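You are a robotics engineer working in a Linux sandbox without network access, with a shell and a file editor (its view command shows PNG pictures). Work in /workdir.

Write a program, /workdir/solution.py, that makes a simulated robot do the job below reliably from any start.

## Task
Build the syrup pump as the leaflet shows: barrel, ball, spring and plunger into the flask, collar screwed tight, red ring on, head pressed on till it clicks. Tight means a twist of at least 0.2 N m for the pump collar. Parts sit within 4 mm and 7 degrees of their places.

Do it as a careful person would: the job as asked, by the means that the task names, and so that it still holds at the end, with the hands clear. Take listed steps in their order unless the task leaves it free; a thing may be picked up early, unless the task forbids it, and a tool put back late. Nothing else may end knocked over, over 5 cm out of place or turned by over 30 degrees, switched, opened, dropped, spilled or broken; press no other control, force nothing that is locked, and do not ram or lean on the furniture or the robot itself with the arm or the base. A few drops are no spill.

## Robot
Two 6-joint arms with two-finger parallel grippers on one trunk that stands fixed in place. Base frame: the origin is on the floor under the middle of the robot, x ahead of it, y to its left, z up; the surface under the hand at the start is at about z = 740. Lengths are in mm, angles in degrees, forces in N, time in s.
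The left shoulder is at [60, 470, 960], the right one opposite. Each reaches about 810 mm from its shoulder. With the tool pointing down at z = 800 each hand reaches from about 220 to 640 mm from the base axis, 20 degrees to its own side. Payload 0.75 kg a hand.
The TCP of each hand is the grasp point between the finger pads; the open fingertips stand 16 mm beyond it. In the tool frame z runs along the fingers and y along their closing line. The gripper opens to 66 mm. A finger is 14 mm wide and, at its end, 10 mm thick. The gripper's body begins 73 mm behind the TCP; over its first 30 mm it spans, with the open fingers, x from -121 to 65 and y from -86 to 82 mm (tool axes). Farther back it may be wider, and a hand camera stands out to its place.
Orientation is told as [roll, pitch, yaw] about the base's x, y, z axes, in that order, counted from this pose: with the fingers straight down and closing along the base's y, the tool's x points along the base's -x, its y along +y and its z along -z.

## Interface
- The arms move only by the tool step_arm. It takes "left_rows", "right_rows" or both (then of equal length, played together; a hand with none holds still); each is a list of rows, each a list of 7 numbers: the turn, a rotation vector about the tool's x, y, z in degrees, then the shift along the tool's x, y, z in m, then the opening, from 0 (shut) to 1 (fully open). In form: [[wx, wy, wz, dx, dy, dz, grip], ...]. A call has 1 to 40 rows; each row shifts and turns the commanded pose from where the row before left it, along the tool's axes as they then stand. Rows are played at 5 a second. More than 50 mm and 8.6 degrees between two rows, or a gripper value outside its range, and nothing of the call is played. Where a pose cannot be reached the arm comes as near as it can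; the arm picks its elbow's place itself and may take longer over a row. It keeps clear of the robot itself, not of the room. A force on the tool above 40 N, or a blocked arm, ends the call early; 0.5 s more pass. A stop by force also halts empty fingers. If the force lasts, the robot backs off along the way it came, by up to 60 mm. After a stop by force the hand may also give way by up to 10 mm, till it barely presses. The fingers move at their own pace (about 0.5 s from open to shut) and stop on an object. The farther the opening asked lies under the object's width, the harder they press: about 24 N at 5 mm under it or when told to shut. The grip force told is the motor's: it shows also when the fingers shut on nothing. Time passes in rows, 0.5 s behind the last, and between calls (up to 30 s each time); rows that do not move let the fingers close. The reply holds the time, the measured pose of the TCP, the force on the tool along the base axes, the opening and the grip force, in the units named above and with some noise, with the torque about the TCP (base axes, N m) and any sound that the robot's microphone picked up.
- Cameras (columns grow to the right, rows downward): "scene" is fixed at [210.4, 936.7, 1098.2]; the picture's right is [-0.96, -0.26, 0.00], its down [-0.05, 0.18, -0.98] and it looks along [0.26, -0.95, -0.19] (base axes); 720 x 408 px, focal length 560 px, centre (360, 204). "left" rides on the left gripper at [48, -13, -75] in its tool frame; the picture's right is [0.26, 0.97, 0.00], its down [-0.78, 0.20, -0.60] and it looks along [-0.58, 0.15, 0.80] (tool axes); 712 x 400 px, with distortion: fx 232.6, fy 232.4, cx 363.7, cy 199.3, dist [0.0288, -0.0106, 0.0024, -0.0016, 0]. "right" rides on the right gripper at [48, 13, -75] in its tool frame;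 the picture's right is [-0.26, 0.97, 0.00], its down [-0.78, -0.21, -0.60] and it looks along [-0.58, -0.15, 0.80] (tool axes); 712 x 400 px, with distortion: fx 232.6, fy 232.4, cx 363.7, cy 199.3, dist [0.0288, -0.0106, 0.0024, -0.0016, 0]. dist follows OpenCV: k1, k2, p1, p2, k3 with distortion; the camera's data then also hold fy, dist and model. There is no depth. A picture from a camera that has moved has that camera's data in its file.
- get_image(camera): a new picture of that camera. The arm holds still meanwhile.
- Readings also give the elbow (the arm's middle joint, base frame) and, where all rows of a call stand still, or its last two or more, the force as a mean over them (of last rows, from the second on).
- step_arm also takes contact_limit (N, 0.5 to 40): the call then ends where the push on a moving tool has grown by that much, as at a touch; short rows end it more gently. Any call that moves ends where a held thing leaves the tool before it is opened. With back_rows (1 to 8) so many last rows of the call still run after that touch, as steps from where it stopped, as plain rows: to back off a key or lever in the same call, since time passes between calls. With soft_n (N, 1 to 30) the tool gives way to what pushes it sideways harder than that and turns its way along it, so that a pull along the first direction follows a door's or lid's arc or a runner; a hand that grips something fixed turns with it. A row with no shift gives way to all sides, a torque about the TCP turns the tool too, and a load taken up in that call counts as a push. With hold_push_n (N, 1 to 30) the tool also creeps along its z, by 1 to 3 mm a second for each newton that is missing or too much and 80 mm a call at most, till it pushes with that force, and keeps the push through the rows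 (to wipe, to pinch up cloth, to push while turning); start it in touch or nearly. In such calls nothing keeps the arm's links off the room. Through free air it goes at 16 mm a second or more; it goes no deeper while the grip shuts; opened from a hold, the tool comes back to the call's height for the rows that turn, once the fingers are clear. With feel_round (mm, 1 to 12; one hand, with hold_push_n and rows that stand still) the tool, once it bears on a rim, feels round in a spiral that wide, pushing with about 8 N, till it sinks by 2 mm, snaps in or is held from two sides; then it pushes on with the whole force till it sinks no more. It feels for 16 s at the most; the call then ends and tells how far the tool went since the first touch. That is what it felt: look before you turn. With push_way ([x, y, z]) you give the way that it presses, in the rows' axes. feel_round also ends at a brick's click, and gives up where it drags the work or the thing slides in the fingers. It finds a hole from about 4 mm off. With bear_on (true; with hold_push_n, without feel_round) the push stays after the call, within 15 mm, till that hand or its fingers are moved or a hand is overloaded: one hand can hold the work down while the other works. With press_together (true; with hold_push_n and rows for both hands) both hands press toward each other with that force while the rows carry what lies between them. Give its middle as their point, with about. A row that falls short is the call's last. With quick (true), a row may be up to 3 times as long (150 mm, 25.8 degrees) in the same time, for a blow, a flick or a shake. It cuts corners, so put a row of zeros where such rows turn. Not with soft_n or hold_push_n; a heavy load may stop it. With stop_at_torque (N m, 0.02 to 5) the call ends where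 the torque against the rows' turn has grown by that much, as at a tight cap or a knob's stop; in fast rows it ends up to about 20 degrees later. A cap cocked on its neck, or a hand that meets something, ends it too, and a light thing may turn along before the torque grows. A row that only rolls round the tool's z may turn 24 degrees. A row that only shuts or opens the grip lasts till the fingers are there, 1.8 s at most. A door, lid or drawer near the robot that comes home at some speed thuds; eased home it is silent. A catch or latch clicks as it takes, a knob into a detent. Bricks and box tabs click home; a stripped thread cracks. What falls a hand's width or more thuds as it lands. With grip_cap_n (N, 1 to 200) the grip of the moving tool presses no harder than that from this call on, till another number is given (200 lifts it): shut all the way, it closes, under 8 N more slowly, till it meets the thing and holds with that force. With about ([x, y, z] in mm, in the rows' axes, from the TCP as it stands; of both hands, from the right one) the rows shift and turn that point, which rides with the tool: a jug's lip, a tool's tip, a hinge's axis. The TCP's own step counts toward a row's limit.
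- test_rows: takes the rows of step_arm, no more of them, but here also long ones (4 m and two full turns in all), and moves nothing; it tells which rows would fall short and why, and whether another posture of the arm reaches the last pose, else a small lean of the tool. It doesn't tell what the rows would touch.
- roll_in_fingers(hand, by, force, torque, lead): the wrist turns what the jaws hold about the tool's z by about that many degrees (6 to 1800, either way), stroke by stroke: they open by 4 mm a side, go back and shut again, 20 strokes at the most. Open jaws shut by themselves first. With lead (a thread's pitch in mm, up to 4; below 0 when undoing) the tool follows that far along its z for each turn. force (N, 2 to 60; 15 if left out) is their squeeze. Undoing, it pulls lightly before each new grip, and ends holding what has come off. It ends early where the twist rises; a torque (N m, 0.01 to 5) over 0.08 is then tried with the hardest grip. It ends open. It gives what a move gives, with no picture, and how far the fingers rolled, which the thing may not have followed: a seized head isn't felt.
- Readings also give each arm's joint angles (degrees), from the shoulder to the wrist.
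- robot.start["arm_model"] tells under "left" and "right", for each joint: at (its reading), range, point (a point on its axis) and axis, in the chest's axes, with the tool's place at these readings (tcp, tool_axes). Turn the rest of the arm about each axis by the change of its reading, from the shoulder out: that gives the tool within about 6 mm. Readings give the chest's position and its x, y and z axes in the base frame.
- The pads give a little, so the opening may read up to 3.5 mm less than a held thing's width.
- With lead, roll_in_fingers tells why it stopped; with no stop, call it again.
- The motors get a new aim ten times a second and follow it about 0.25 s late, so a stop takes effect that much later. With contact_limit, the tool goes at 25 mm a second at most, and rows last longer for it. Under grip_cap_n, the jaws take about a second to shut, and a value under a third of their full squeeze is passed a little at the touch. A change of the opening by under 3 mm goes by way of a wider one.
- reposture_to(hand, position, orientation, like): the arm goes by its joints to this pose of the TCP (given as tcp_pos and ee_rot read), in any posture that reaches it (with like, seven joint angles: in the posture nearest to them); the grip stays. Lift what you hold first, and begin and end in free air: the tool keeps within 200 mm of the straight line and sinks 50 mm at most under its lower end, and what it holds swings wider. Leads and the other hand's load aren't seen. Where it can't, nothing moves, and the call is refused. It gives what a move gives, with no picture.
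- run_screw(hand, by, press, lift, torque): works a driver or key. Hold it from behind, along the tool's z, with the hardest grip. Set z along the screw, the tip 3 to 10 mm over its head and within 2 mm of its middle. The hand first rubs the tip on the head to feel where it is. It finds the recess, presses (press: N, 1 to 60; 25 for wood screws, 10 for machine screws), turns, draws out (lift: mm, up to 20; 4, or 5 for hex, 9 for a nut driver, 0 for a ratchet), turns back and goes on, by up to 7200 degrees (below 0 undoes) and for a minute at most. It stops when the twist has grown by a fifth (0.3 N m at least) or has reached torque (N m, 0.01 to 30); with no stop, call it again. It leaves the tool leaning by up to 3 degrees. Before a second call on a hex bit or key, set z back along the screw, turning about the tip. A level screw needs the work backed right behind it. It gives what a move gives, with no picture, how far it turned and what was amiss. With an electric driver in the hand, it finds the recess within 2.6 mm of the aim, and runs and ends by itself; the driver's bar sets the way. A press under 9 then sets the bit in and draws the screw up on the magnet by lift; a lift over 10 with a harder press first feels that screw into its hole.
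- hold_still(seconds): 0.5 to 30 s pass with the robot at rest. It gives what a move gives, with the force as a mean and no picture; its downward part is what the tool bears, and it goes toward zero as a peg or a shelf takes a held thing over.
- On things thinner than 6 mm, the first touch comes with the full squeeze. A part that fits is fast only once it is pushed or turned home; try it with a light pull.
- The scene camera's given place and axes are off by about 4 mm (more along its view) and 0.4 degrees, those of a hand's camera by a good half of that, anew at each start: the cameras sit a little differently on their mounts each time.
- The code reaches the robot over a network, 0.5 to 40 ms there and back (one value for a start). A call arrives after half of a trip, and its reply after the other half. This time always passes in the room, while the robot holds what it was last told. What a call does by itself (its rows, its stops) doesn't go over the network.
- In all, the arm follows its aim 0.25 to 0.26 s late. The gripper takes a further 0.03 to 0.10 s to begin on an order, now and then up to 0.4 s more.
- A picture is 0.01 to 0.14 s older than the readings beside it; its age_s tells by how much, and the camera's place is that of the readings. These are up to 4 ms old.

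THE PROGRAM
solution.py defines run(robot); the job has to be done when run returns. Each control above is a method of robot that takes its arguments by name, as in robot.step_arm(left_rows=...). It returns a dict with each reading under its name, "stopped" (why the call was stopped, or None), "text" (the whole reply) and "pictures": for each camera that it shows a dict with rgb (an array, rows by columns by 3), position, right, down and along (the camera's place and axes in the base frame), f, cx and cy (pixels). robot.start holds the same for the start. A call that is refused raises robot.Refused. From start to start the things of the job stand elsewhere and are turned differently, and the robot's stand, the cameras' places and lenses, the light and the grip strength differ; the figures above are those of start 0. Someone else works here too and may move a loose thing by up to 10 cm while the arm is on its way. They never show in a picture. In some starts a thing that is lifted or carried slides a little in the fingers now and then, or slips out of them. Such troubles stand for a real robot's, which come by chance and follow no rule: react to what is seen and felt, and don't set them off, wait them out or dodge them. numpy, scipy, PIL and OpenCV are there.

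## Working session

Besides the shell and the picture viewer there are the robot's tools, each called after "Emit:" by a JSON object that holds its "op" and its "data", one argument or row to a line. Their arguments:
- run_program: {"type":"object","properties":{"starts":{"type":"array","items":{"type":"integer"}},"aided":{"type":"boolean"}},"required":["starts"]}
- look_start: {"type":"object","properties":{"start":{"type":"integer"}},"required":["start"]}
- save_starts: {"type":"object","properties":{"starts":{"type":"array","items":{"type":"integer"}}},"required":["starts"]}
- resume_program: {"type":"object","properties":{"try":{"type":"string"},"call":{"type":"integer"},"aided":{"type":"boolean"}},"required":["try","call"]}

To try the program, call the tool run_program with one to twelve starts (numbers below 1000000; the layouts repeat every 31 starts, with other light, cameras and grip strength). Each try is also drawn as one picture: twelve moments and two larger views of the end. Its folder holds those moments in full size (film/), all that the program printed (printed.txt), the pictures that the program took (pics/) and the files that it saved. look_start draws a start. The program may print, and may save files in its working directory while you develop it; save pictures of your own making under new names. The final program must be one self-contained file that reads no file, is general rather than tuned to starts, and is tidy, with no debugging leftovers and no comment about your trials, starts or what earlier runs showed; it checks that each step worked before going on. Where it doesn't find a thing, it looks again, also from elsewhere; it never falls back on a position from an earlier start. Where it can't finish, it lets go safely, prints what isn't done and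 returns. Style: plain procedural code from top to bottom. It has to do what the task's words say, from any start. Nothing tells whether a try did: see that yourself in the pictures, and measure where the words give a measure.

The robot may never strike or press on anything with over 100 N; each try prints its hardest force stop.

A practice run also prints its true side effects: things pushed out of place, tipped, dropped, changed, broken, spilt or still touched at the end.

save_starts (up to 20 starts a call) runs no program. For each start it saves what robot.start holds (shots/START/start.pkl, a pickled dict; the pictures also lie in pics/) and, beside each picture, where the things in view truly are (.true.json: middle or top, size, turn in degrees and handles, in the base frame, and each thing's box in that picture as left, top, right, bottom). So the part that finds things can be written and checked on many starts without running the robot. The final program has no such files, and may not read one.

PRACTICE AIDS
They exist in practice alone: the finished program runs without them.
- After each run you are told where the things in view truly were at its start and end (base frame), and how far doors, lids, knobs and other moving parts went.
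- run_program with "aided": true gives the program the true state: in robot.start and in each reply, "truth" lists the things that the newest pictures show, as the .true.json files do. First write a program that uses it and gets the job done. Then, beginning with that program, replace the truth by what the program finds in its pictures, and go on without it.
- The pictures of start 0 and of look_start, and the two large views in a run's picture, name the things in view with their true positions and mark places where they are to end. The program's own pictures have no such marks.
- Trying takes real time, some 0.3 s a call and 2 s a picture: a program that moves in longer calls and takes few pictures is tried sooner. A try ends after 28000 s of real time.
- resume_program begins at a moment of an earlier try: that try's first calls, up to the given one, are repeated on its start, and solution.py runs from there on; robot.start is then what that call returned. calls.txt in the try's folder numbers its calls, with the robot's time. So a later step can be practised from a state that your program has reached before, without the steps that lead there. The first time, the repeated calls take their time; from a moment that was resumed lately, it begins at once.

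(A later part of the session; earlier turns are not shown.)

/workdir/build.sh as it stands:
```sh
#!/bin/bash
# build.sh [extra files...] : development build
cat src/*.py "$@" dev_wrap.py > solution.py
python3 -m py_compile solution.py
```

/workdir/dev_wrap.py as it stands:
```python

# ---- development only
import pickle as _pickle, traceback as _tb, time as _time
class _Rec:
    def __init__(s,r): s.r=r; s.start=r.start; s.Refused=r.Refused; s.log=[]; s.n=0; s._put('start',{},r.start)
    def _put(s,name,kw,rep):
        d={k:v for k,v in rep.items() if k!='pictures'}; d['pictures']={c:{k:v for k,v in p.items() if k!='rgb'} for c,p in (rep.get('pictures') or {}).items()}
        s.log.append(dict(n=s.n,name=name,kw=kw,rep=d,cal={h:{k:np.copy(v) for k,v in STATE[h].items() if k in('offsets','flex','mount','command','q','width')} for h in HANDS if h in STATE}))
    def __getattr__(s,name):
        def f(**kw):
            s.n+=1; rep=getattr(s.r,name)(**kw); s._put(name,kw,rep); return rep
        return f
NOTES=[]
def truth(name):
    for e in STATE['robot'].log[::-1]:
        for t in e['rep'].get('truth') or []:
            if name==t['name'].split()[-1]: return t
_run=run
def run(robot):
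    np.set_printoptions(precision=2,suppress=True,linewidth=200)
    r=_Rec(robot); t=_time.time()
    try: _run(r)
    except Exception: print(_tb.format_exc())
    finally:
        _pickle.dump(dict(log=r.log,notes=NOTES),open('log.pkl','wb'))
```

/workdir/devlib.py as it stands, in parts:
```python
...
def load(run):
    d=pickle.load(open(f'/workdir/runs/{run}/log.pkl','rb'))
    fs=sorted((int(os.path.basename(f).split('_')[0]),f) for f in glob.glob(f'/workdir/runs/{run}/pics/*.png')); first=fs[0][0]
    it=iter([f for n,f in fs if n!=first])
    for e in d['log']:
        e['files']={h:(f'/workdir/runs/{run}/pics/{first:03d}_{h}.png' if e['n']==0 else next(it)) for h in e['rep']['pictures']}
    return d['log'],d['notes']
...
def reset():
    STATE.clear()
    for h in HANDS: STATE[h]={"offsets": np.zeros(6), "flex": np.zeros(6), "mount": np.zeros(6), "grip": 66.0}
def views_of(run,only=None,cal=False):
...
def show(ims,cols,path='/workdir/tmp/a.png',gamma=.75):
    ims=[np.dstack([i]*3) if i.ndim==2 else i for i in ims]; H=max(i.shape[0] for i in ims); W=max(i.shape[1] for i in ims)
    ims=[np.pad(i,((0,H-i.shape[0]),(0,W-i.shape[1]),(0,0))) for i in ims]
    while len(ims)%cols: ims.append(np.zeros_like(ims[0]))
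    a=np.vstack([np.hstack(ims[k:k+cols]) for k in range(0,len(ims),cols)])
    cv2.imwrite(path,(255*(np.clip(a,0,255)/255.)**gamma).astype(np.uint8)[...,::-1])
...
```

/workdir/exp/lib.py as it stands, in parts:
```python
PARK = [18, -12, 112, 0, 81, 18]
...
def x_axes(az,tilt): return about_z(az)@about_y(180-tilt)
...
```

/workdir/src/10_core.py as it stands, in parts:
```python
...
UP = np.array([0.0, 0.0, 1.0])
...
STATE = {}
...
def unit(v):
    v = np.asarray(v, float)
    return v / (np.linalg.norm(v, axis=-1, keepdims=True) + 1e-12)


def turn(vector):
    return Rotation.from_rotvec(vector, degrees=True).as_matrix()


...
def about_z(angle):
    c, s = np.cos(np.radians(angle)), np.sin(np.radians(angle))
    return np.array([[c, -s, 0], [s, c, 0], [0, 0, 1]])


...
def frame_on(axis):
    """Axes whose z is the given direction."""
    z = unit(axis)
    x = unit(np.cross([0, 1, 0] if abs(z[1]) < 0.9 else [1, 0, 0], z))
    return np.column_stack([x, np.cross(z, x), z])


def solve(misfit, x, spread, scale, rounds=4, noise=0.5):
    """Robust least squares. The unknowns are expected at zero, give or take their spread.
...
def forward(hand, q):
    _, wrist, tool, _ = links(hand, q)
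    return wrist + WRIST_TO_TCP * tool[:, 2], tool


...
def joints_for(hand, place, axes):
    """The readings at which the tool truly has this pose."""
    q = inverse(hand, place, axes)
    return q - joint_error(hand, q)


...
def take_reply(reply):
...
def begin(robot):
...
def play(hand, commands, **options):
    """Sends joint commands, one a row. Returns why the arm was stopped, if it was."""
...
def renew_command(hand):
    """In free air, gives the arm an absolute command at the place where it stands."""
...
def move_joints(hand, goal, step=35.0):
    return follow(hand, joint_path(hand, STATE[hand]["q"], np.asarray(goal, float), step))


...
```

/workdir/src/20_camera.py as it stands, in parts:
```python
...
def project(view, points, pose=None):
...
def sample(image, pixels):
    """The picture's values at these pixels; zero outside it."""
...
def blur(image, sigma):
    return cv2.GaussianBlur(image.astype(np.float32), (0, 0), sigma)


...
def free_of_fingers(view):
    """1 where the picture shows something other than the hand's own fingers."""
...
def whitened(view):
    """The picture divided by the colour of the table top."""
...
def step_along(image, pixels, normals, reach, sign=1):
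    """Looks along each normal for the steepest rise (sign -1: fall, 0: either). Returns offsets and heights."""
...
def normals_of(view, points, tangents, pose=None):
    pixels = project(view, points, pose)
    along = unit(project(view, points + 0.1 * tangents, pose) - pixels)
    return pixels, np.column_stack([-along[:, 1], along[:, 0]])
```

View /workdir/tmp/a.png

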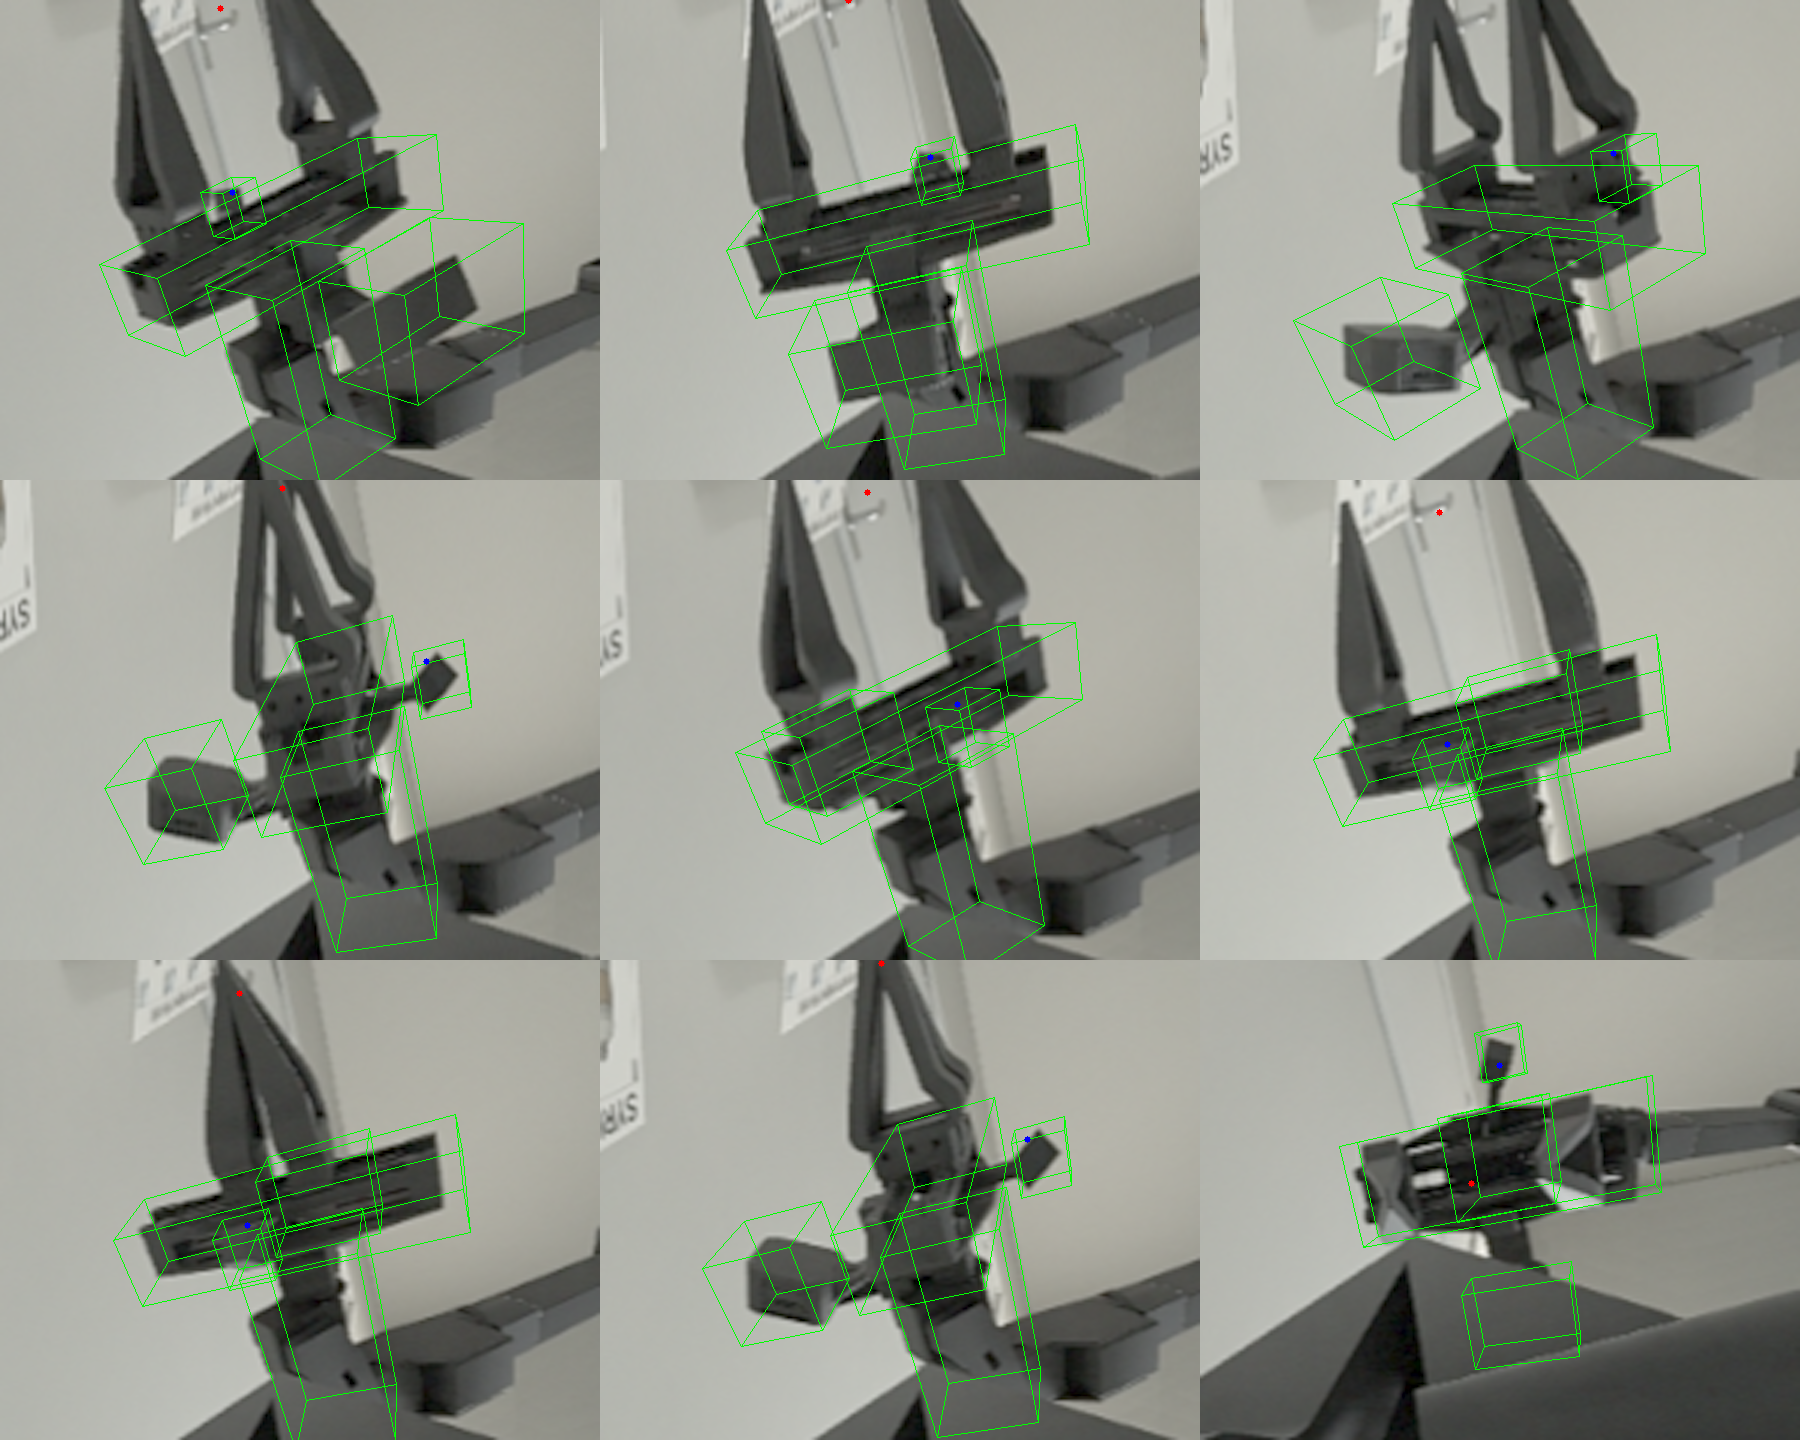

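```bash
cd /workdir && cat > src/40_outline.py <<'E'


# ---------------------------------------------------------------- outlines of turned parts

def inside_profile(profile, r, z):
    """Whether these points lie in the material. A profile is a closed polygon of (radius, height)."""
    a, b = profile, np.roll(profile, -1, 0)
    a, b = a[a[:, 1] != b[:, 1]], b[a[:, 1] != b[:, 1]]
    share = (z[..., None] - a[:, 1]) / (b[:, 1] - a[:, 1])
    return ((share >= 0) & (share < 1) & (r[..., None] < a[:, 0] + share * (b[:, 0] - a[:, 0]))).sum(-1) % 2 == 1


def hidden_by(profile, points, eye):
    """Whether the solid stands between each point and the eye, all in the solid's own axes."""
    low, high, wide = profile[:, 1].min(), profile[:, 1].max(), profile[:, 0].max()
    way = unit(eye - points)
    flat = (way[:, :2] ** 2).sum(1) + 1e-9
    middle = -(points[:, :2] * way[:, :2]).sum(1) / flat
    half = np.sqrt(np.maximum(middle ** 2 - ((points[:, :2] ** 2).sum(1) - wide ** 2) / flat, 0))
    ends = np.sort((np.array([low, high]) - points[:, 2:]) / (way[:, 2:] + 1e-9), 1)
    first = np.maximum(np.maximum(middle - half, ends[:, 0]), 0)
    last = np.minimum(np.minimum(middle + half, ends[:, 1]), np.linalg.norm(eye - points, axis=1))
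    spots = points[:, None] + way[:, None] * (first[:, None] + (last - first)[:, None] * np.linspace(0.02, 0.98, 25))[..., None]
    return (last > first) & inside_profile(profile, np.hypot(spots[..., 0], spots[..., 1]), spots[..., 2]).any(1)


def outline(profile, eye, spacing, smooth=()):
    """Points and tangents on the edges that the eye sees of a turned solid, in its own axes.

    Also tells for each point the profile's corner it belongs to, with a fraction for a side's contour.
    """
    steps = np.roll(profile, -1, 0) - profile
    normals = unit(steps[:, ::-1] * [1, -1])
    far, around = np.hypot(*eye[:2]) + 1e-6, np.arctan2(eye[1], eye[0])
    level = (normals * (profile - [0, eye[2]])).sum(1)
    rows = []
    for k, (r, z) in enumerate(profile):
        if r > 0.01 and k not in smooth:
            count = int(2 * np.pi * r / spacing) + 6
            angles = (np.arange(count) + 0.5) * 2 * np.pi / count
            facing = [normals[j, 0] * far * np.cos(angles) > level[j] for j in (k - 1, k)]
            convex = steps[k - 1, 0] * steps[k, 1] - steps[k - 1, 1] * steps[k, 0] > 0
            lift = unit(normals[k - 1] + normals[k])
            rows += [(r, z, a, *lift, 0, 0, 1, k) for a in angles[facing[0] | facing[1] if convex else facing[0] & facing[1]]]
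        if abs(level[k]) < normals[k, 0] * far:
            count = int(np.linalg.norm(steps[k]) / spacing + 0.7)
            angle = np.arccos(level[k] / (normals[k, 0] * far))
            rows += [(*(profile[k] + t * steps[k]), side * angle, *normals[k], *(side * unit(steps[k])), 0, k + t)
                     for t in (np.arange(count) + 0.5) / max(count, 1) for side in (-1, 1)]
    r, z, angle, lift_r, lift_z, along_r, along_z, round_about, owner = np.array(rows).reshape(-1, 9).T
    outward = np.column_stack([np.cos(angle + around), np.sin(angle + around), 0 * angle])
    points = r[:, None] * outward + z[:, None] * UP
    tangents = along_r[:, None] * outward + along_z[:, None] * UP + round_about[:, None] * np.cross(UP, outward)
    seen = ~hidden_by(profile, points + 0.15 * (lift_r[:, None] * outward + lift_z[:, None] * UP), eye)
    return points[seen], tangents[seen], owner[seen]


def edge_picture(view):
    """The picture on a scale on which steps in dark and in light places count alike."""
    if "edges" not in view:
        view["edges"] = blur(np.sqrt(whitened(view) + 0.02), 0.6)
    return view["edges"]
E
cat > tmp/prof.py <<'E'
from devlib import *
def fitprof(run,name,mk,p0,sp,pose0,smooth=(),skip=(),size=(110,110),zoom=4,cols=4,lying=False,reaches=(5,3,2,1.5,1.5),centre=None,views=None,vs=.4):
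    if views is None:
        L,N=load(run); N=[n for n in N if n[0]==name and n[1] not in skip]
        V=views_of(run,only=[n[1] for n in N],cal=True); c=np.array(N[0][4])
    else: V,c=views
    P0,R0=pose0(c); n=len(p0); p0=np.array(p0,float)
    spread=np.r_[sp,5,5,5,[5,5] if lying else [.3,.3],[vs]*(3*len(V))]
    def pose(x,i): return P0+x[n:n+3]+x[n+5+3*i:n+8+3*i], R0@turn([*x[n+3:n+5],0])
    x=np.zeros(len(spread))
    for reach in reaches:
        M=[]
        for i,v in enumerate(V):
            prof=np.array(mk(*(p0+x[:n])),float); p,R=pose(x,i)
            pts,tan,own=outline(prof,(v['pose'][0]-p)@R,1.2,smooth)
            px,nr=normals_of(v,p+pts@R.T,tan@R.T); off,hh=step_along(edge_picture(v),px,nr,reach)
            g=(hh>.025)&(sample(free_of_fingers(v),px)>.99)
            M.append((np.arctan2(pts[g,1],pts[g,0]),own[g],(px+nr*off[:,None])[g],nr[g],px))
        def mis(x):
            prof=np.array(mk(*(p0+x[:n])),float); o=[]
            for i,(v,(a,own,seen,nr,_)) in enumerate(zip(V,M)):
                k=own.astype(int); rz=prof[k]+(own-k)[:,None]*(np.roll(prof,-1,0)[k]-prof[k]); p,R=pose(x,i)
                o.append(((project(v,p+np.c_[rz[:,0]*np.cos(a),rz[:,0]*np.sin(a),rz[:,1]]@R.T)-seen)*nr).sum(1))
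            return np.concatenate(o)
        x,e,C=solve(mis,x,spread,reach/4,2,1.)
    print(name,'params',p0+x[:n],'sd',np.sqrt(np.diag(C))[:n],'pose',x[n:n+5],'med %.2f'%np.median(abs(e)),'view shifts',x[n+5:].reshape(-1,3).std(0))
    ims=[]
    for i,(v,m) in enumerate(zip(V,M)):
        p,R=pose(x,i); prof=np.array(mk(*(p0+x[:n])),float); u=project(v,p+R@[0,0,prof[:,1].mean() if centre is None else centre]); u=np.round(u); o=u-(np.array(size)-1)/2
        im=cv2.resize(cv2.getRectSubPix(whitened(v)*200,size,tuple(float(t) for t in u)),None,fx=zoom,fy=zoom,interpolation=cv2.INTER_CUBIC)
        for q in m[4]: cv2.circle(im,tuple(((q-o+.5)*zoom).astype(int).tolist()),1,(0,255,0),-1)
        ims.append(im[::-1,::-1])
    show(ims,cols); return p0+x[:n]
E
cat > tmp/t.py <<'E'
from tmp.prof import *
def mk(ri,ro,rn,zt,zn,rb,zs,c): return [(0,-150),(rb,-150),(rb,zs),(rn,zn),(rn,zt),(ro,zt),(ro,-c),(ro-c,0),(ri,0),(ri,-40),(0,-40)]
for run in('008_start28','008_start26'):
  fitprof(run,'flask',mk,[13.2,17.8,17,-10,-20,47.5,-50,.8],[2,2,2,2,3,.1,8,.5],lambda c:(np.r_[c[:2],890],np.eye(3)),smooth=(9,4),size=(200,200),zoom=2.2,centre=-20)
E
./py tmp/t.py
```

```text
flask params [ 12.58  16.78  16.37 -15.81 -18.42  47.37 -48.34   0.8 ] sd [0.05 0.07 0.1  0.38 0.19 0.08 0.25 0.5 ] pose [ 0.9  -1.29 -1.24  0.25  0.18] med 0.26 view shifts [0.33 0.32 0.24]
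flask params [ 12.55  16.95  16.71 -15.39 -17.99  47.42 -45.36   0.8 ] sd [0.04 0.06 0.08 0.19 0.15 0.08 0.17 0.5 ] pose [ 1.75 -1.34 -2.26  0.2  -0.26] med 0.22 view shifts [0.27 0.27 0.3 ]
```

View /workdir/tmp/a.png

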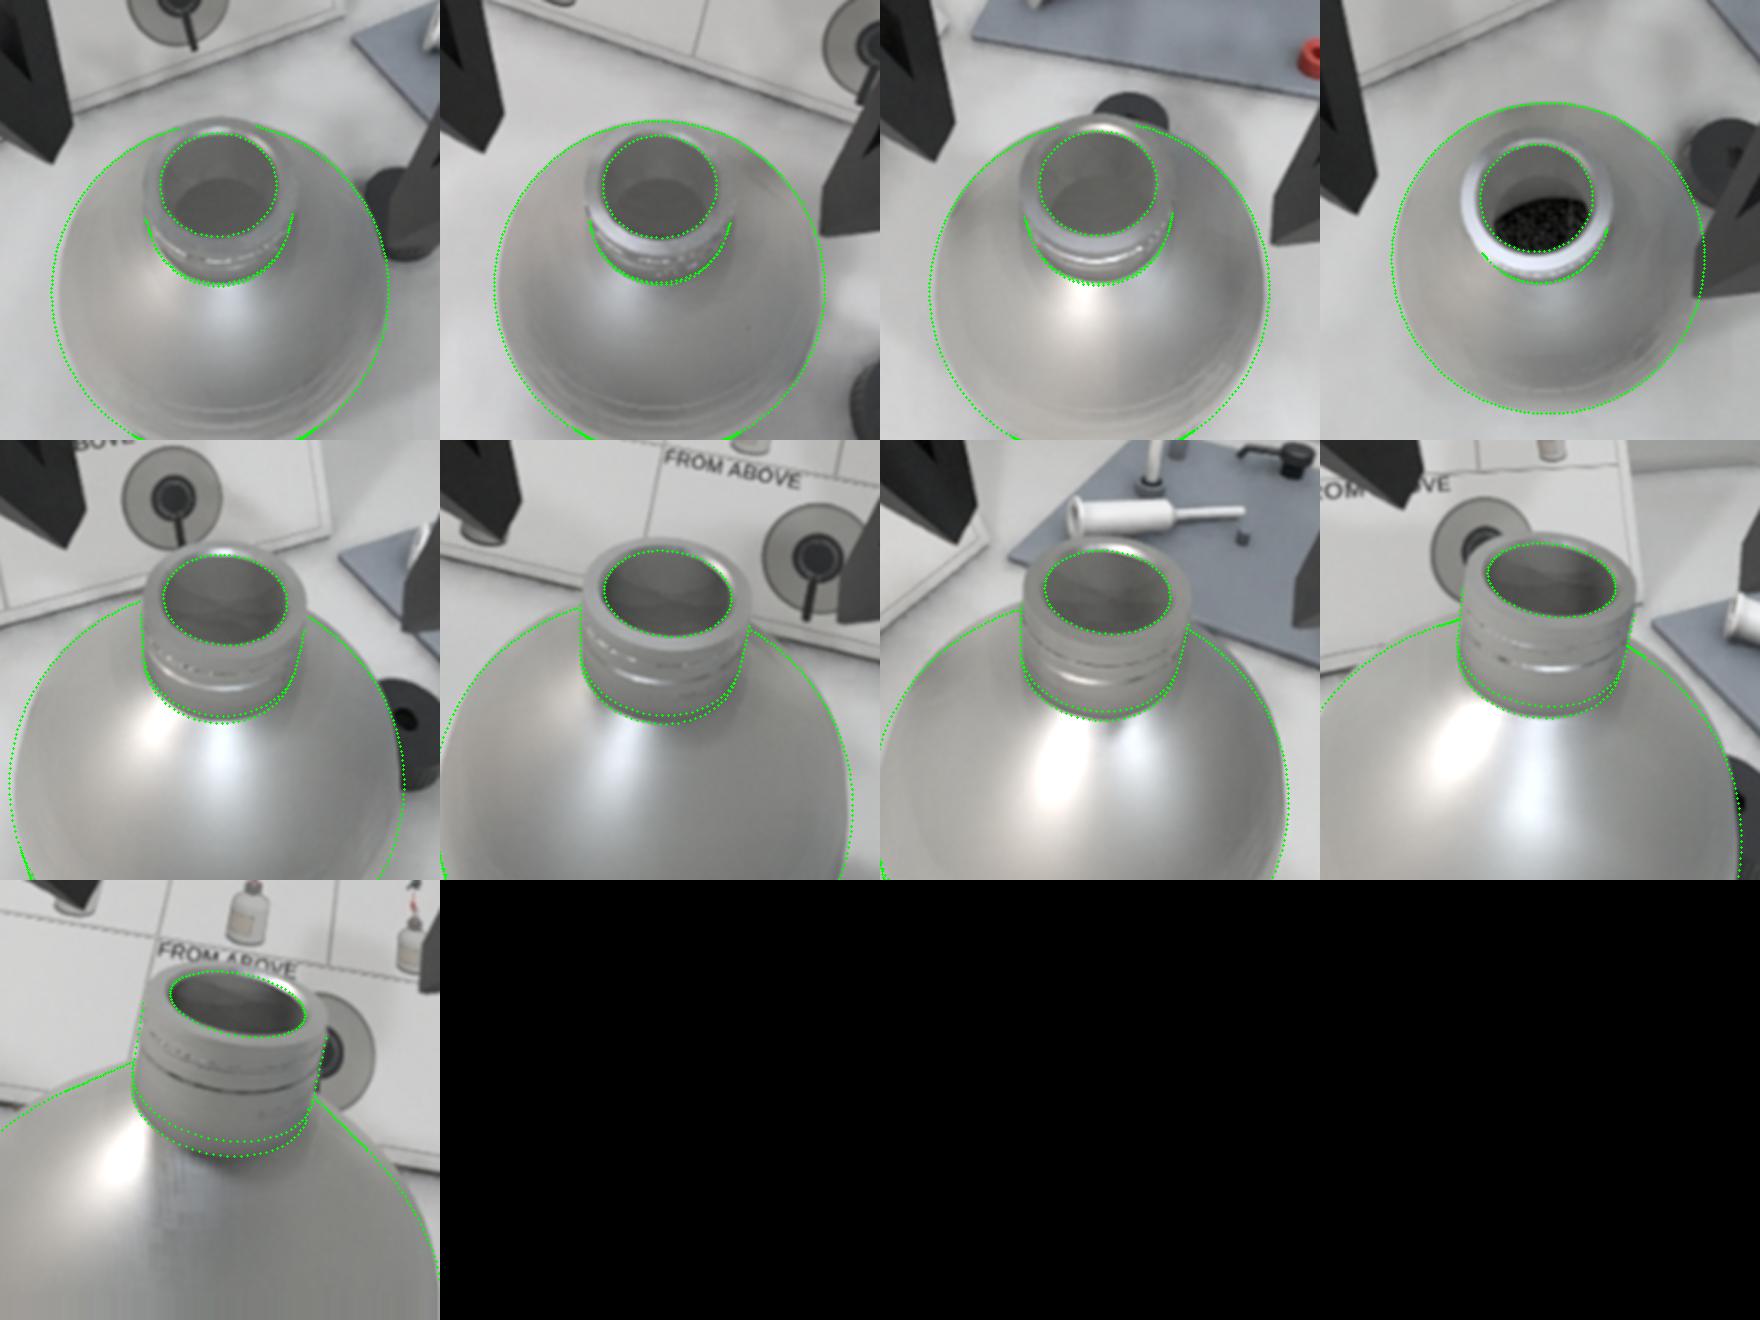

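```bash
cd /workdir && cat > tmp/t.py <<'E'
from tmp.prof import *
def mk(ri,ro,rn,zt,zn,rb,zs,c): return [(0,-150),(rb,-150),(rb,zs),(rn,zn),(rn,zt),(ro,zt),(ro,-c),(ro-c,0),(ri,0),(ri,-40),(0,-40)]
p=np.array(mk(*[13.2,17.8,17,-10,-20,47.5,-50,.8]),float)
a,b,o=outline(p,np.array([50,0,100.]),1.2,(9,4)); print(np.unique(o.astype(int),return_counts=True))
print(inside_profile(p,np.array([17.9,17.,15,15]),np.array([-.7,.1,-1,1])))
E
./py tmp/t.py
```

```text
(array([1, 2, 3, 5, 6, 7, 8]), array([194, 224,  34,  54,  99,  95,  75]))
[False False  True False]
```

```bash
cd /workdir && cat > tmp/t.py <<'E'
from tmp.prof import *
def mk(ri,ro,rn,zt,zn,rb,zs,c): return [(0,-150),(rb,-150),(rb,zs),(rn,zn),(rn,zt),(ro,zt),(ro,-c),(ro-c,0),(ri,0),(ri,-40),(0,-40)]
p=np.array(mk(*[12.55,16.95,16.71,-15.39,-17.99,47.42,-45.36,0.8]),float)
for eye in([50,0,100.],[-30,40,100.]):
  a,b,o=outline(p,np.array(eye),1.2,(9,4)); print(np.unique(o.astype(int),return_counts=True)); print(a[o==6][:3],b[o==6][:3])
V=views_of('008_start26',only=[52],cal=True); v=V[0]; P=np.array([404,158,888.]); print(v['pose'][0]-P)
a,b,o=outline(p,v['pose'][0]-P,1.2,(9,4)); print(np.unique(o.astype(int),return_counts=True))
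E
./py tmp/t.py; grep -n "smooth" tmp/prof.py | cut -c1-200
```

```text
(array([1, 2, 3, 5, 6, 7, 8]), array([200, 254,  36,  60,  94,  90,  71]))
[[16.94  0.57 -0.8 ]
 [16.86  1.7  -0.8 ]
 [16.71  2.82 -0.8 ]] [[-0.03  1.    0.  ]
 [-0.1   0.99  0.  ]
 [-0.17  0.99  0.  ]]
(array([1, 2, 3, 5, 6, 7, 8]), array([200, 254,  36,  60,  94,  90,  71]))
[[-10.62  13.21  -0.8 ]
 [-11.48  12.47  -0.8 ]
 [-12.28  11.68  -0.8 ]] [[-0.78 -0.63  0.  ]
 [-0.74 -0.68  0.  ]
 [-0.69 -0.72  0.  ]]
[-49.87  22.7   98.15]
(array([1, 2, 3, 5, 6, 7, 8]), array([216, 234,  36,  62,  94,  90,  71]))
2:def fitprof(run,name,mk,p0,sp,pose0,smooth=(),skip=(),size=(110,110),zoom=4,cols=4,lying=False,reaches=(5,3,2,1.5,1.5),centre=None,views=None,vs=.4):
15:            pts,tan,own=outline(prof,(v['pose'][0]-p)@R,1.2,smooth)
```

```bash
cd /workdir && cat > tmp/t.py <<'E'
import tmp.prof as P
from tmp.prof import *
def mk(ri,ro,rn,zt,zn,rb,zs,c): return [(0,-150),(rb,-150),(rb,zs),(rn,zn),(rn,zt),(ro,zt),(ro,-c),(ro-c,0),(ri,0),(ri,-40),(0,-40)]
o0=P.outline
def o(prof,eye,sp,sm):
    r=o0(prof,eye,sp,sm); print(prof[5:8].ravel(),eye,np.unique(r[2].astype(int),return_counts=True)); return r
P.outline=o
fitprof('008_start26','flask',mk,[13.2,17.8,17,-10,-20,47.5,-50,.8],[2,2,2,2,3,.1,8,.5],lambda c:(np.r_[c[:2],890],np.eye(3)),smooth=(9,4),size=(200,200),zoom=2.2,centre=-20,reaches=(5,))
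E
./py tmp/t.py
```

```text
[ 17.8 -10.   17.8  -0.8  17.    0. ] [-47.35  21.66  96.15] (array([1, 2, 3, 5, 6, 7, 8]), array([202, 216,  36,  54,  99,  95,  75]))
[ 17.8 -10.   17.8  -0.8  17.    0. ] [-47.68 -21.61 100.28] (array([1, 2, 3, 5, 6, 7, 8]), array([204, 220,  36,  54,  99,  95,  75]))
[ 17.8 -10.   17.8  -0.8  17.    0. ] [-13.09  50.04  95.39] (array([1, 2, 3, 5, 6, 7, 8]), array([200, 216,  36,  54,  99,  95,  75]))
[ 17.8 -10.   17.8  -0.8  17.    0. ] [-32.12   8.62 106.05] (array([2, 3, 5, 6, 7, 8]), array([254,  22,  48,  99,  95,  75]))
[ 17.8 -10.   17.8  -0.8  17.    0. ] [-63.33  36.66  73.81] (array([1, 2, 3, 5, 6, 7, 8]), array([238, 204,  48,  58,  80,  95,  75]))
[ 17.8 -10.   17.8  -0.8  17.    0. ] [-76.1  -12.27  65.09] (array([1, 2, 3, 5, 6, 7, 8]), array([242, 204,  48,  58,  72,  95,  75]))
[ 17.8 -10.   17.8  -0.8  17.    0. ] [-24.54  73.77  64.91] (array([1, 2, 3, 5, 6, 7, 8]), array([242, 204,  50,  58,  72,  95,  75]))
[ 17.8 -10.   17.8  -0.8  17.    0. ] [-71.91  44.63  53.09] (array([1, 2, 3, 5, 6, 7, 8]), array([246, 230,  54,  58,  66,  95,  75]))
[ 17.8 -10.   17.8  -0.8  17.    0. ] [-87.03   3.94  40.03] (array([1, 2, 3, 5, 6, 7, 8]), array([248, 228,  54,  60,  60,  95,  75]))
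flask params [ 12.71  17.35  16.47 -12.54 -18.79  47.38 -47.27   0.44] sd [0.04 0.04 0.06 0.16 0.14 0.08 0.14 0.04] pose [ 1.39 -1.01 -1.54 -0.04 -0.4 ] med 0.80 view shifts [0.36 0.34 0.55]
```

```bash
cd /workdir && cat > tmp/t.py <<'E'
from tmp.prof import *
def mk(ri,ro,zn,rb,zs,r1,r2): return [(0,-150),(rb,-150),(rb,zs),(r1,-42),(r2,-31),(ro,zn),(ro,0),(ri,0),(ri,-40),(0,-40)]
for run in('008_start28','008_start26'):
  fitprof(run,'flask',mk,[12.6,16.8,-18.3,47.5,-52,44,33],[2,2,2,.1,4,3,3],lambda c:(np.r_[c[:2],890],np.eye(3)),smooth=(8,3,4,2),size=(200,200),zoom=2.2,centre=-20)
def mk(rt,zc,rb,zb,zf,rf,L,ri): return [(0,-L),(rt,-L),(rt,zc),(rb,zb),(rb,zf),(rf,zf),(rf,0),(ri,0),(ri,-60),(0,-60)]
for run,yaw in(('008_start28',144),('008_start26',131)):
  for d in(yaw-90,):
    a=about_z(d)@[np.sin(np.radians(86)),0,np.cos(np.radians(86))]
    fitprof(run,'barrel',mk,[4,-74,11.5,-66,-2.5,16,138,9],[1,5,1,5,1,.5,1,1],lambda c:(c+69*a,frame_on(a)),smooth=(8,),size=(300,220),zoom=1.6,lying=True,reaches=(9,6,4,3,2,1.5,1.5))
E
./py tmp/t.py
```

```text
flask params [ 12.53  16.59 -18.06  47.45 -51.73  44.76  38.13] sd [0.05 0.05 0.12 0.09 0.48 0.13 0.2 ] pose [ 0.51 -1.02 -0.58  0.17 -0.08] med 0.18 view shifts [0.28 0.12 0.17]
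flask params [ 12.5   16.79 -17.83  47.52 -52.2   45.44  36.75] sd [0.05 0.04 0.11 0.08 0.63 0.14 0.2 ] pose [ 1.43 -1.26 -1.64  0.19 -0.33] med 0.22 view shifts [0.16 0.14 0.17]
barrel params [  4.01 -77.79  11.78 -69.88  -3.03  15.73 137.23   9.  ] sd [0.02 0.29 0.04 0.27 0.12 0.07 0.47 1.  ] pose [ 0.8   1.09  1.82 -0.15  0.12] med 0.10 view shifts [0.24 0.17 0.25]
barrel params [  4.   -77.65  11.78 -69.78  -3.19  15.6  136.87   9.  ] sd [0.02 0.32 0.04 0.31 0.23 0.07 0.47 1.  ] pose [-2.78  2.29  2.37 -1.45 -0.07] med 0.12 view shifts [0.43 0.78 0.24]
```

View /workdir/tmp/a.png

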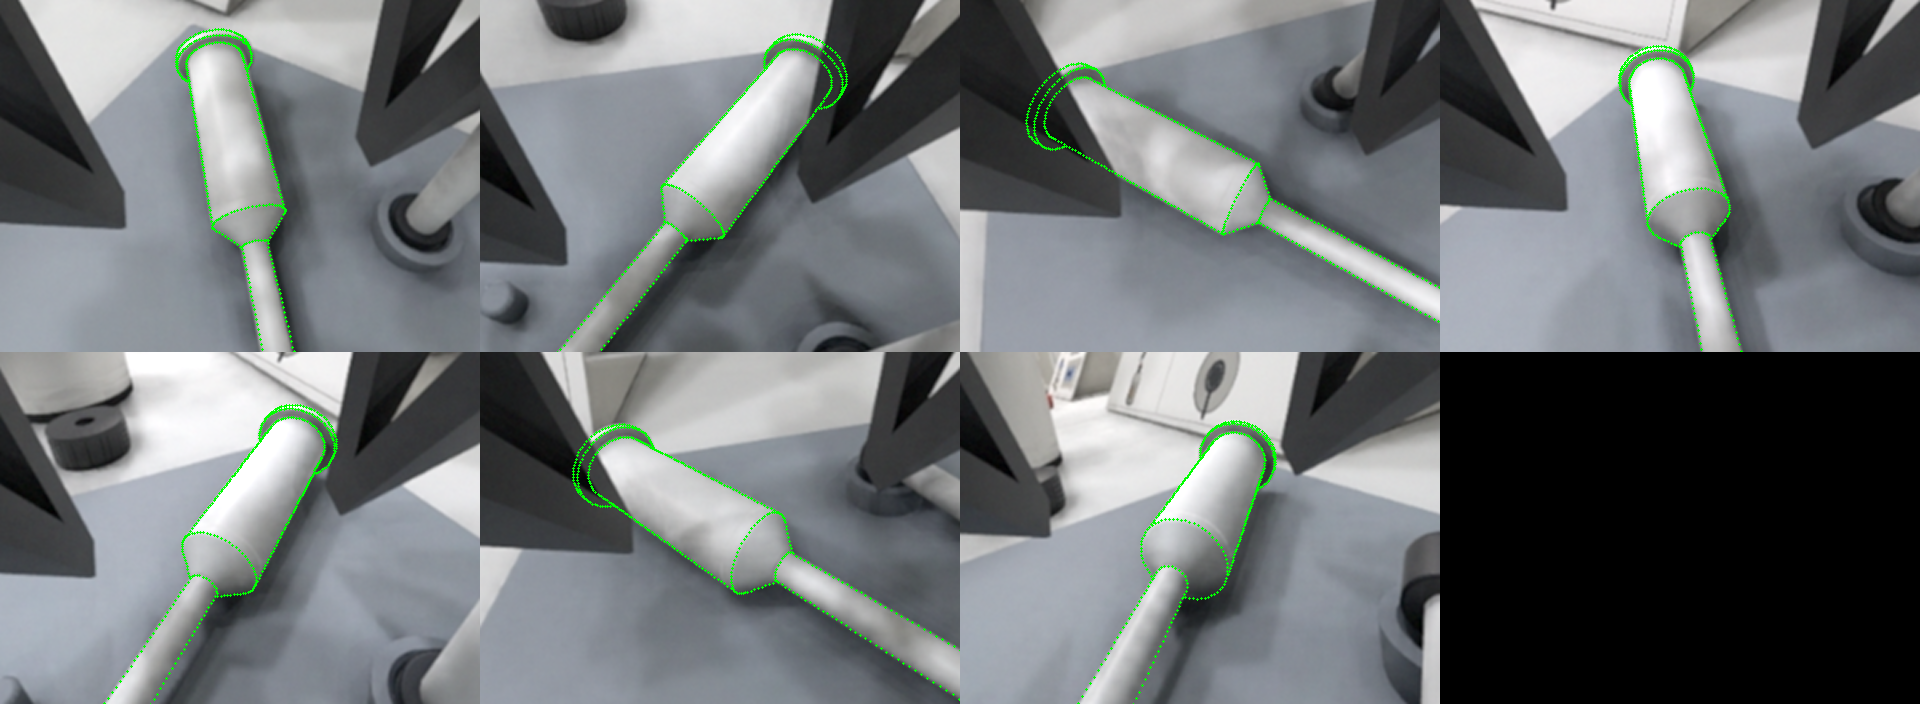

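```bash
cd /workdir && cat > tmp/t.py <<'E'
from tmp.prof import *
def mk(ro,H,rh,t): return [(18,0),(ro,0),(ro,H),(rh,H),(rh,H-t),(18,H-t)]
fitprof('008_start26','collar',mk,[21.5,20,5.5,3],[1,.5,1,1],lambda c:(c-[0,0,10],np.eye(3)),size=(130,130),zoom=3,skip=(163,165,167),reaches=(9,6,4,3,2,1.5,1.5))
os.system('cp tmp/a.png tmp/b.png')
def mk(rs,h,r,L,c): return [(0,0),(rs,0),(rs,h),(r,h),(r,L-c),(r-c,L),(0,L)]
L,N=load('008_start26'); t=[t for e in L if e['n']==134 for t in e['rep']['truth'] if 'plunger' in t['name']][0]; print(t)
for d in(t['yaw']-90,):
    a=about_z(d)@[np.sin(np.radians(t['tilt'])),0,np.cos(np.radians(t['tilt']))]
    print(a); a=unit([-.88,-.46,-.13])
    fitprof('008_start26','plunger',mk,[8.5,8,4.5,74,1],[1,2,1,1,.3],lambda c:(c-37*a,frame_on(a)),size=(260,260),zoom=1.8,lying=True,skip=(136,144,148),reaches=(14,9,6,4,3,2,1.5,1.5))
E
./py tmp/t.py
```

```text
collar params [21.45 19.71  5.64  0.33] sd [0.13 0.21 0.06 0.27] pose [ 0.57 -1.35 -0.12  0.01  0.18] med 0.12 view shifts [0.1  0.03 0.15]
{'name': 'pump plunger', 'centre': [453.0, -144.0, 759.0], 'size': [17.0, 17.0, 74.0], 'yaw': -59.0, 'tilt': 101, 'foot_top_z': [742.0, 776.0]}
[-0.84 -0.51 -0.19]
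plunger params [ 8.39 10.59  4.97 72.82  1.02] sd [0.08 0.15 0.04 0.43 0.12] pose [-2.31 -0.95  4.26  1.55 -3.96] med 0.17 view shifts [0.15 0.22 0.03]
```

View /workdir/tmp/a.png

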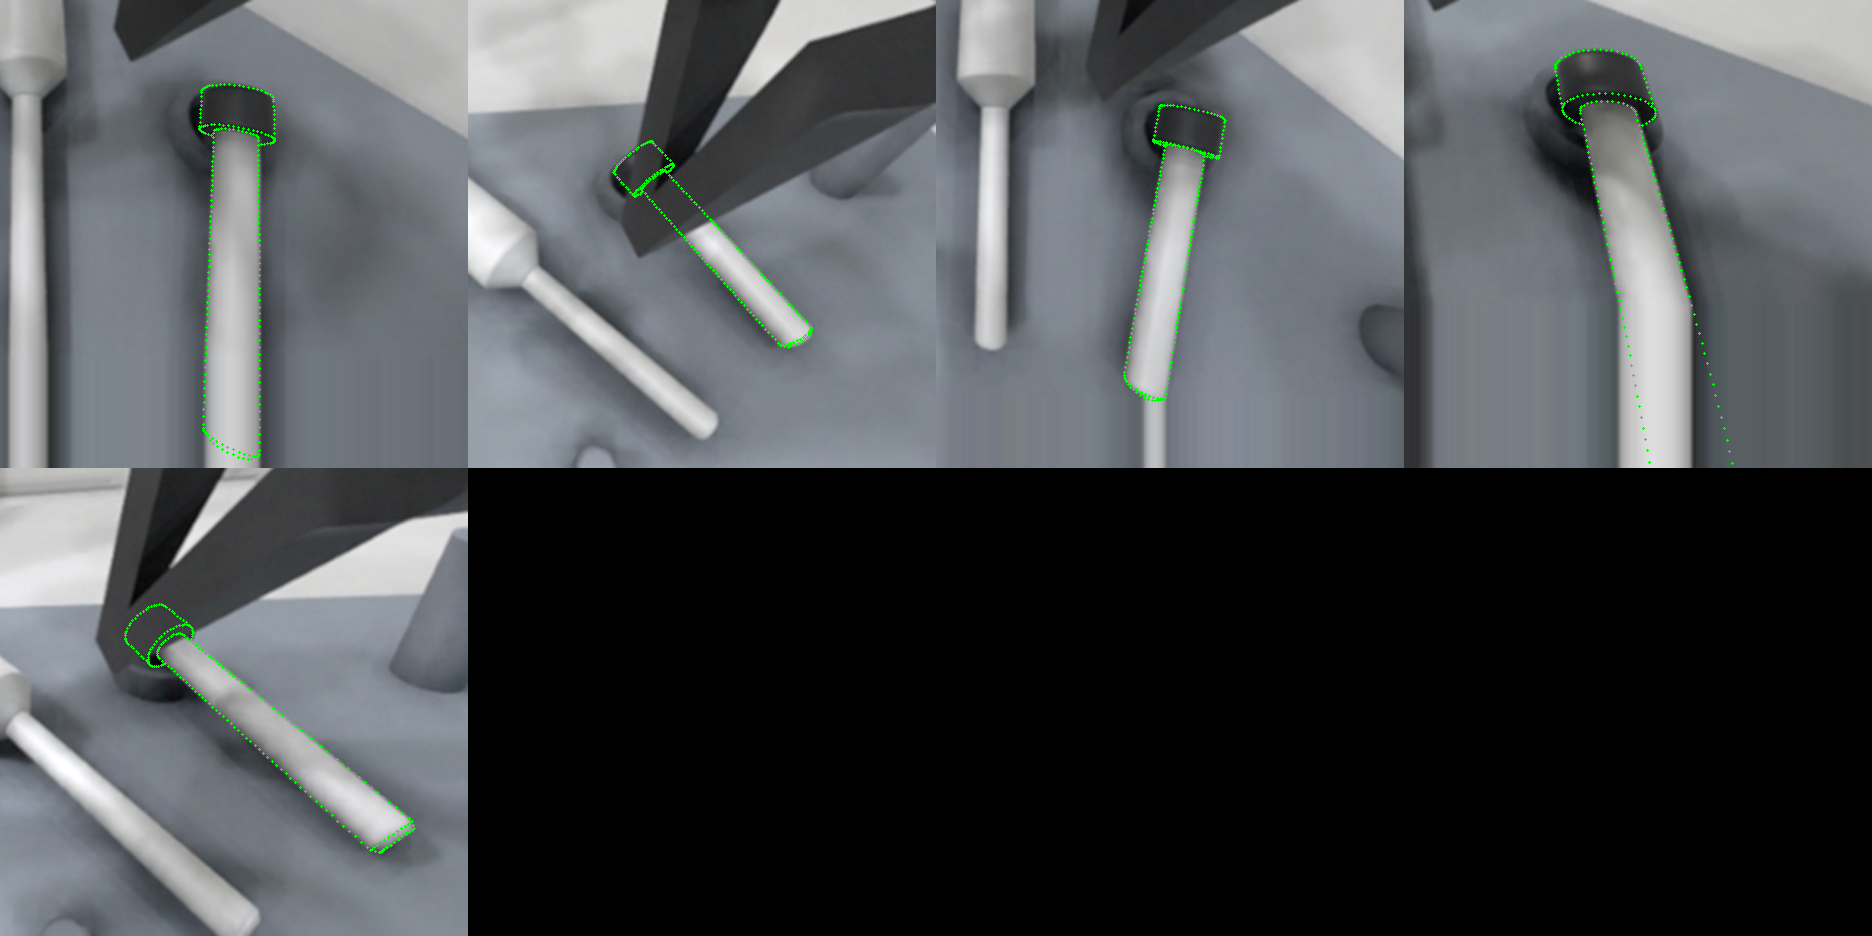

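View /workdir/tmp/b.png

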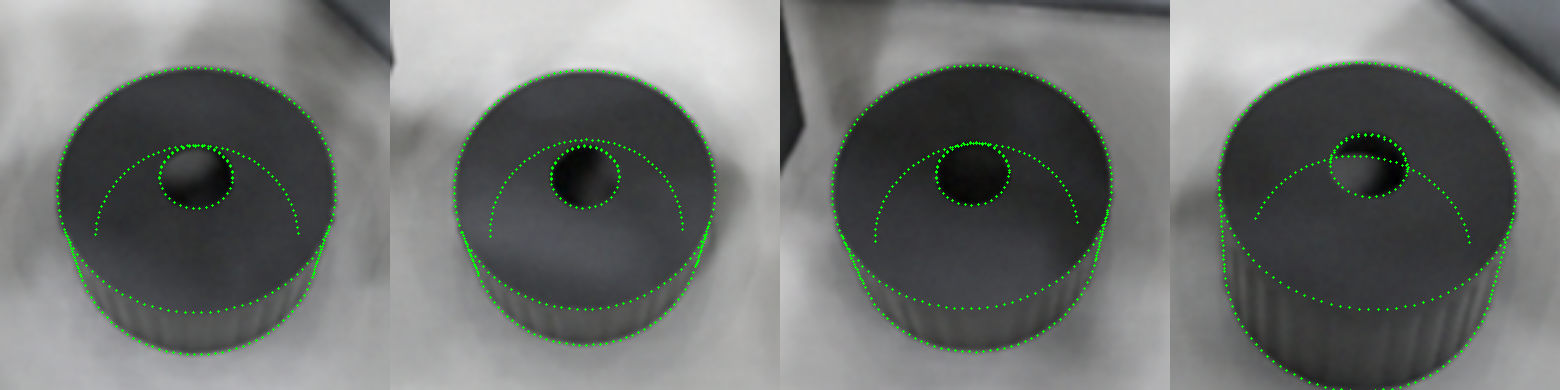

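```bash
cd /workdir && cat > tmp/t.py <<'E'
from devlib import *
L,N=load('008_start26'); reset()
for e in L[103:110]:
    if e['name']!='step_arm': continue
    rows=np.array(e['kw']['right_rows']); take_reply(e['rep'])
    print(e['n'],len(rows),e['rep']['time'],STATE['right']['q'],e['rep']['right_joint angles'],e['cal']['right']['command'],e['rep']['right_tcp_pos'],forward('right',e['cal']['right']['command'])[0],e['rep']['right_ft_force'])
    if e['n']==107: print(rows[:,:3].round(1).tolist(),(rows[:,3:6]*1000).round(0).tolist()); print(e['rep']['text'])
E
./py tmp/t.py | cut -c1-1800; sed -n 105,110p runs/008_start26/calls.txt | cut -c1-300
```

```text
103 17 156.9 [ 61.88  17.61 134.54 -61.04  11.07  88.48] [61.9, 17.6, 0.0, 134.5, 119.3, -11.1, -91.9] [ 67.06  19.36 129.85 -52.57  22.76 104.26] [260.6, -165.8, 780.6] [ 258.08 -159.48  783.27] [0.5, -2.8, 1.8]
105 14 160.4 [  35.4    26.3   132.16   90.22   41.16 -147.51] [35.4, 26.3, 0.0, 132.2, 90.2, 41.1, -147.6] [  40.06   22.41  140.72  121.46   35.3  -157.76] [270.9, -158.8, 783.8] [ 273.32 -161.97  789.04] [-3.7, -1.5, 2.1]
107 10 162.9 [  33.35    6.16  121.7    76.73   58.63 -148.45] [33.3, 6.2, 0.0, 121.7, 76.8, 58.6, -148.5] [  35.4    -3.05  131.59   90.39   41.42 -147.51] [291.4, -118.9, 973.0] [ 306.14 -132.91  983.15] [3.6, 2.9, -1.5]
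[[-3.9, -0.6, -5.4], [-3.9, -0.6, -5.4], [-3.9, -0.6, -5.4], [2.9, -1.9, -3.0], [2.9, -1.8, -3.0], [2.9, -1.8, -3.0], [2.9, -1.8, -3.0], [2.8, -1.8, -3.0], [1.4, -0.9, -1.5], [0.6, -0.4, -0.6]] [[-8.0, -2.0, -2.0], [-8.0, -2.0, -2.0], [-7.0, -3.0, -2.0], [-24.0, -11.0, -16.0], [-24.0, -11.0, -16.0], [-24.0, -11.0, -16.0], [-24.0, -11.0, -16.0], [-24.0, -11.0, -16.0], [-12.0, -6.0, -8.0], [-5.0, -2.0, -3.0]]
time: 162.9
left_tcp_pos: [333.5, 382.7, 1013.8]
left_ee_rot: [0.3, 1.1, 0.1]
left_ft_force: [-1.6, 0.2, 0.2]
left_torque: [-0.06, -0.04, 0.0]
left_grip_width: 66.1
left_gripper_force: 0.0
left_joint angles: [17.7, -12.0, 0.0, 112.1, 0.0, 81.2, 17.7]
left_elbow: [53.2, 470.1, 1266.6]
right_tcp_pos: [291.4, -118.9, 973.0]
right_ee_rot: [-42.2, -50.2, 153.8]
right_ft_force: [3.6, 2.9, -1.5]
right_torque: [-0.03, 0.03, 0.05]
right_grip_width: 66.1
right_gripper_force: 0.0
right_joint angles: [33.3, 6.2, 0.0, 121.7, 76.8, 58.6, -148.5]
right_elbow: [135.4, -419.5, 1252.8]
right joints allow a turn about the tool's z of: [320.0, -20.0]
chest position: [0.1, -0.0, 960.0]
chest axes: [[1.0, 0.0, 0.0], [0.0, 1.0, 0.0], [0.0, 0.0, 1.0]]
108 26 168.6 [20.15  1.89 96.95  0.51 81.36  0.17] [20.2, 1.9, 0.0, 97.0, 0.5, 81.3, 0.2] [ 17.73 -13.2  110.91  -0.26  81.33  18.4 ] [402.2, -342.6, 1012.0] [ 336.62 -382.49 1025.7 ] [0.1, -0.4, -3.2]
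109 8 170.8 [20.07  2.05 96.56  0.2  81.19  0.34] [20.1, 2.0, 0.0, 96.6, 0.2, 81.2, 0.4] [ 17.73 -13.2  111.81  -0.26  80.93  18.4 ] [405.0, -343.2, 1013.0] [ 334.32 -383.23 1021.01] [4.9, 2.6, 1.2]
105 160.4 s step_arm
106 160.4 s get_image
107 162.9 s step_arm
108 168.6 s step_arm
109 170.8 s step_arm
110 172.3 s step_arm
```

```bash
cd /workdir && cat > exp/e3.py <<'E'
def run(robot):
    begin(robot); h='left'; a=STATE[h]
    move_joints('right',PARK)
    move_joints(h,joints_for(h,np.array([420,200,1000.]),x_axes(-37,0))); renew_command(h)
    rng=np.random.default_rng(1)
    for j,b in((0,1.2),(2,2.),(3,1.5),(4,2.),(1,-2.5)):
        for mode in(0,1):
            e=np.eye(6)[j]; c0=a['command'].copy(); out=[]
            for d in np.arange(0,1.01,.1)*np.sign(b):
                c=c0+d*e; q0=a['q'].copy()
                play(h,[c-b*e,c-b*e,c] if mode==0 else [c-b*e,c-b*e,c-.4*b*e,c])
                out.append(a['q']-c)
            out=np.array(out); print(j,mode,out[:,j],'others',np.ptp(np.delete(out,j,1),axis=0))
            play(h,[c0]*2)
    for rep in range(3):
        c0=a['command'].copy(); q0=a['q'].copy()
        for k in range(1,5):
            play(h,[c0+[0,.6*k-.4,0,0,0,0],c0+[0,.6*k-.2,0,0,0,0],c0+[0,.6*k,0,0,0,0]]); print('desc',a['q']-q0)
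        play(h,[c0-[0,2.5,0,0,0,0]]*2+[c0])
E
./build.sh exp/lib.py exp/e3.py
```

```text
(no output)
```

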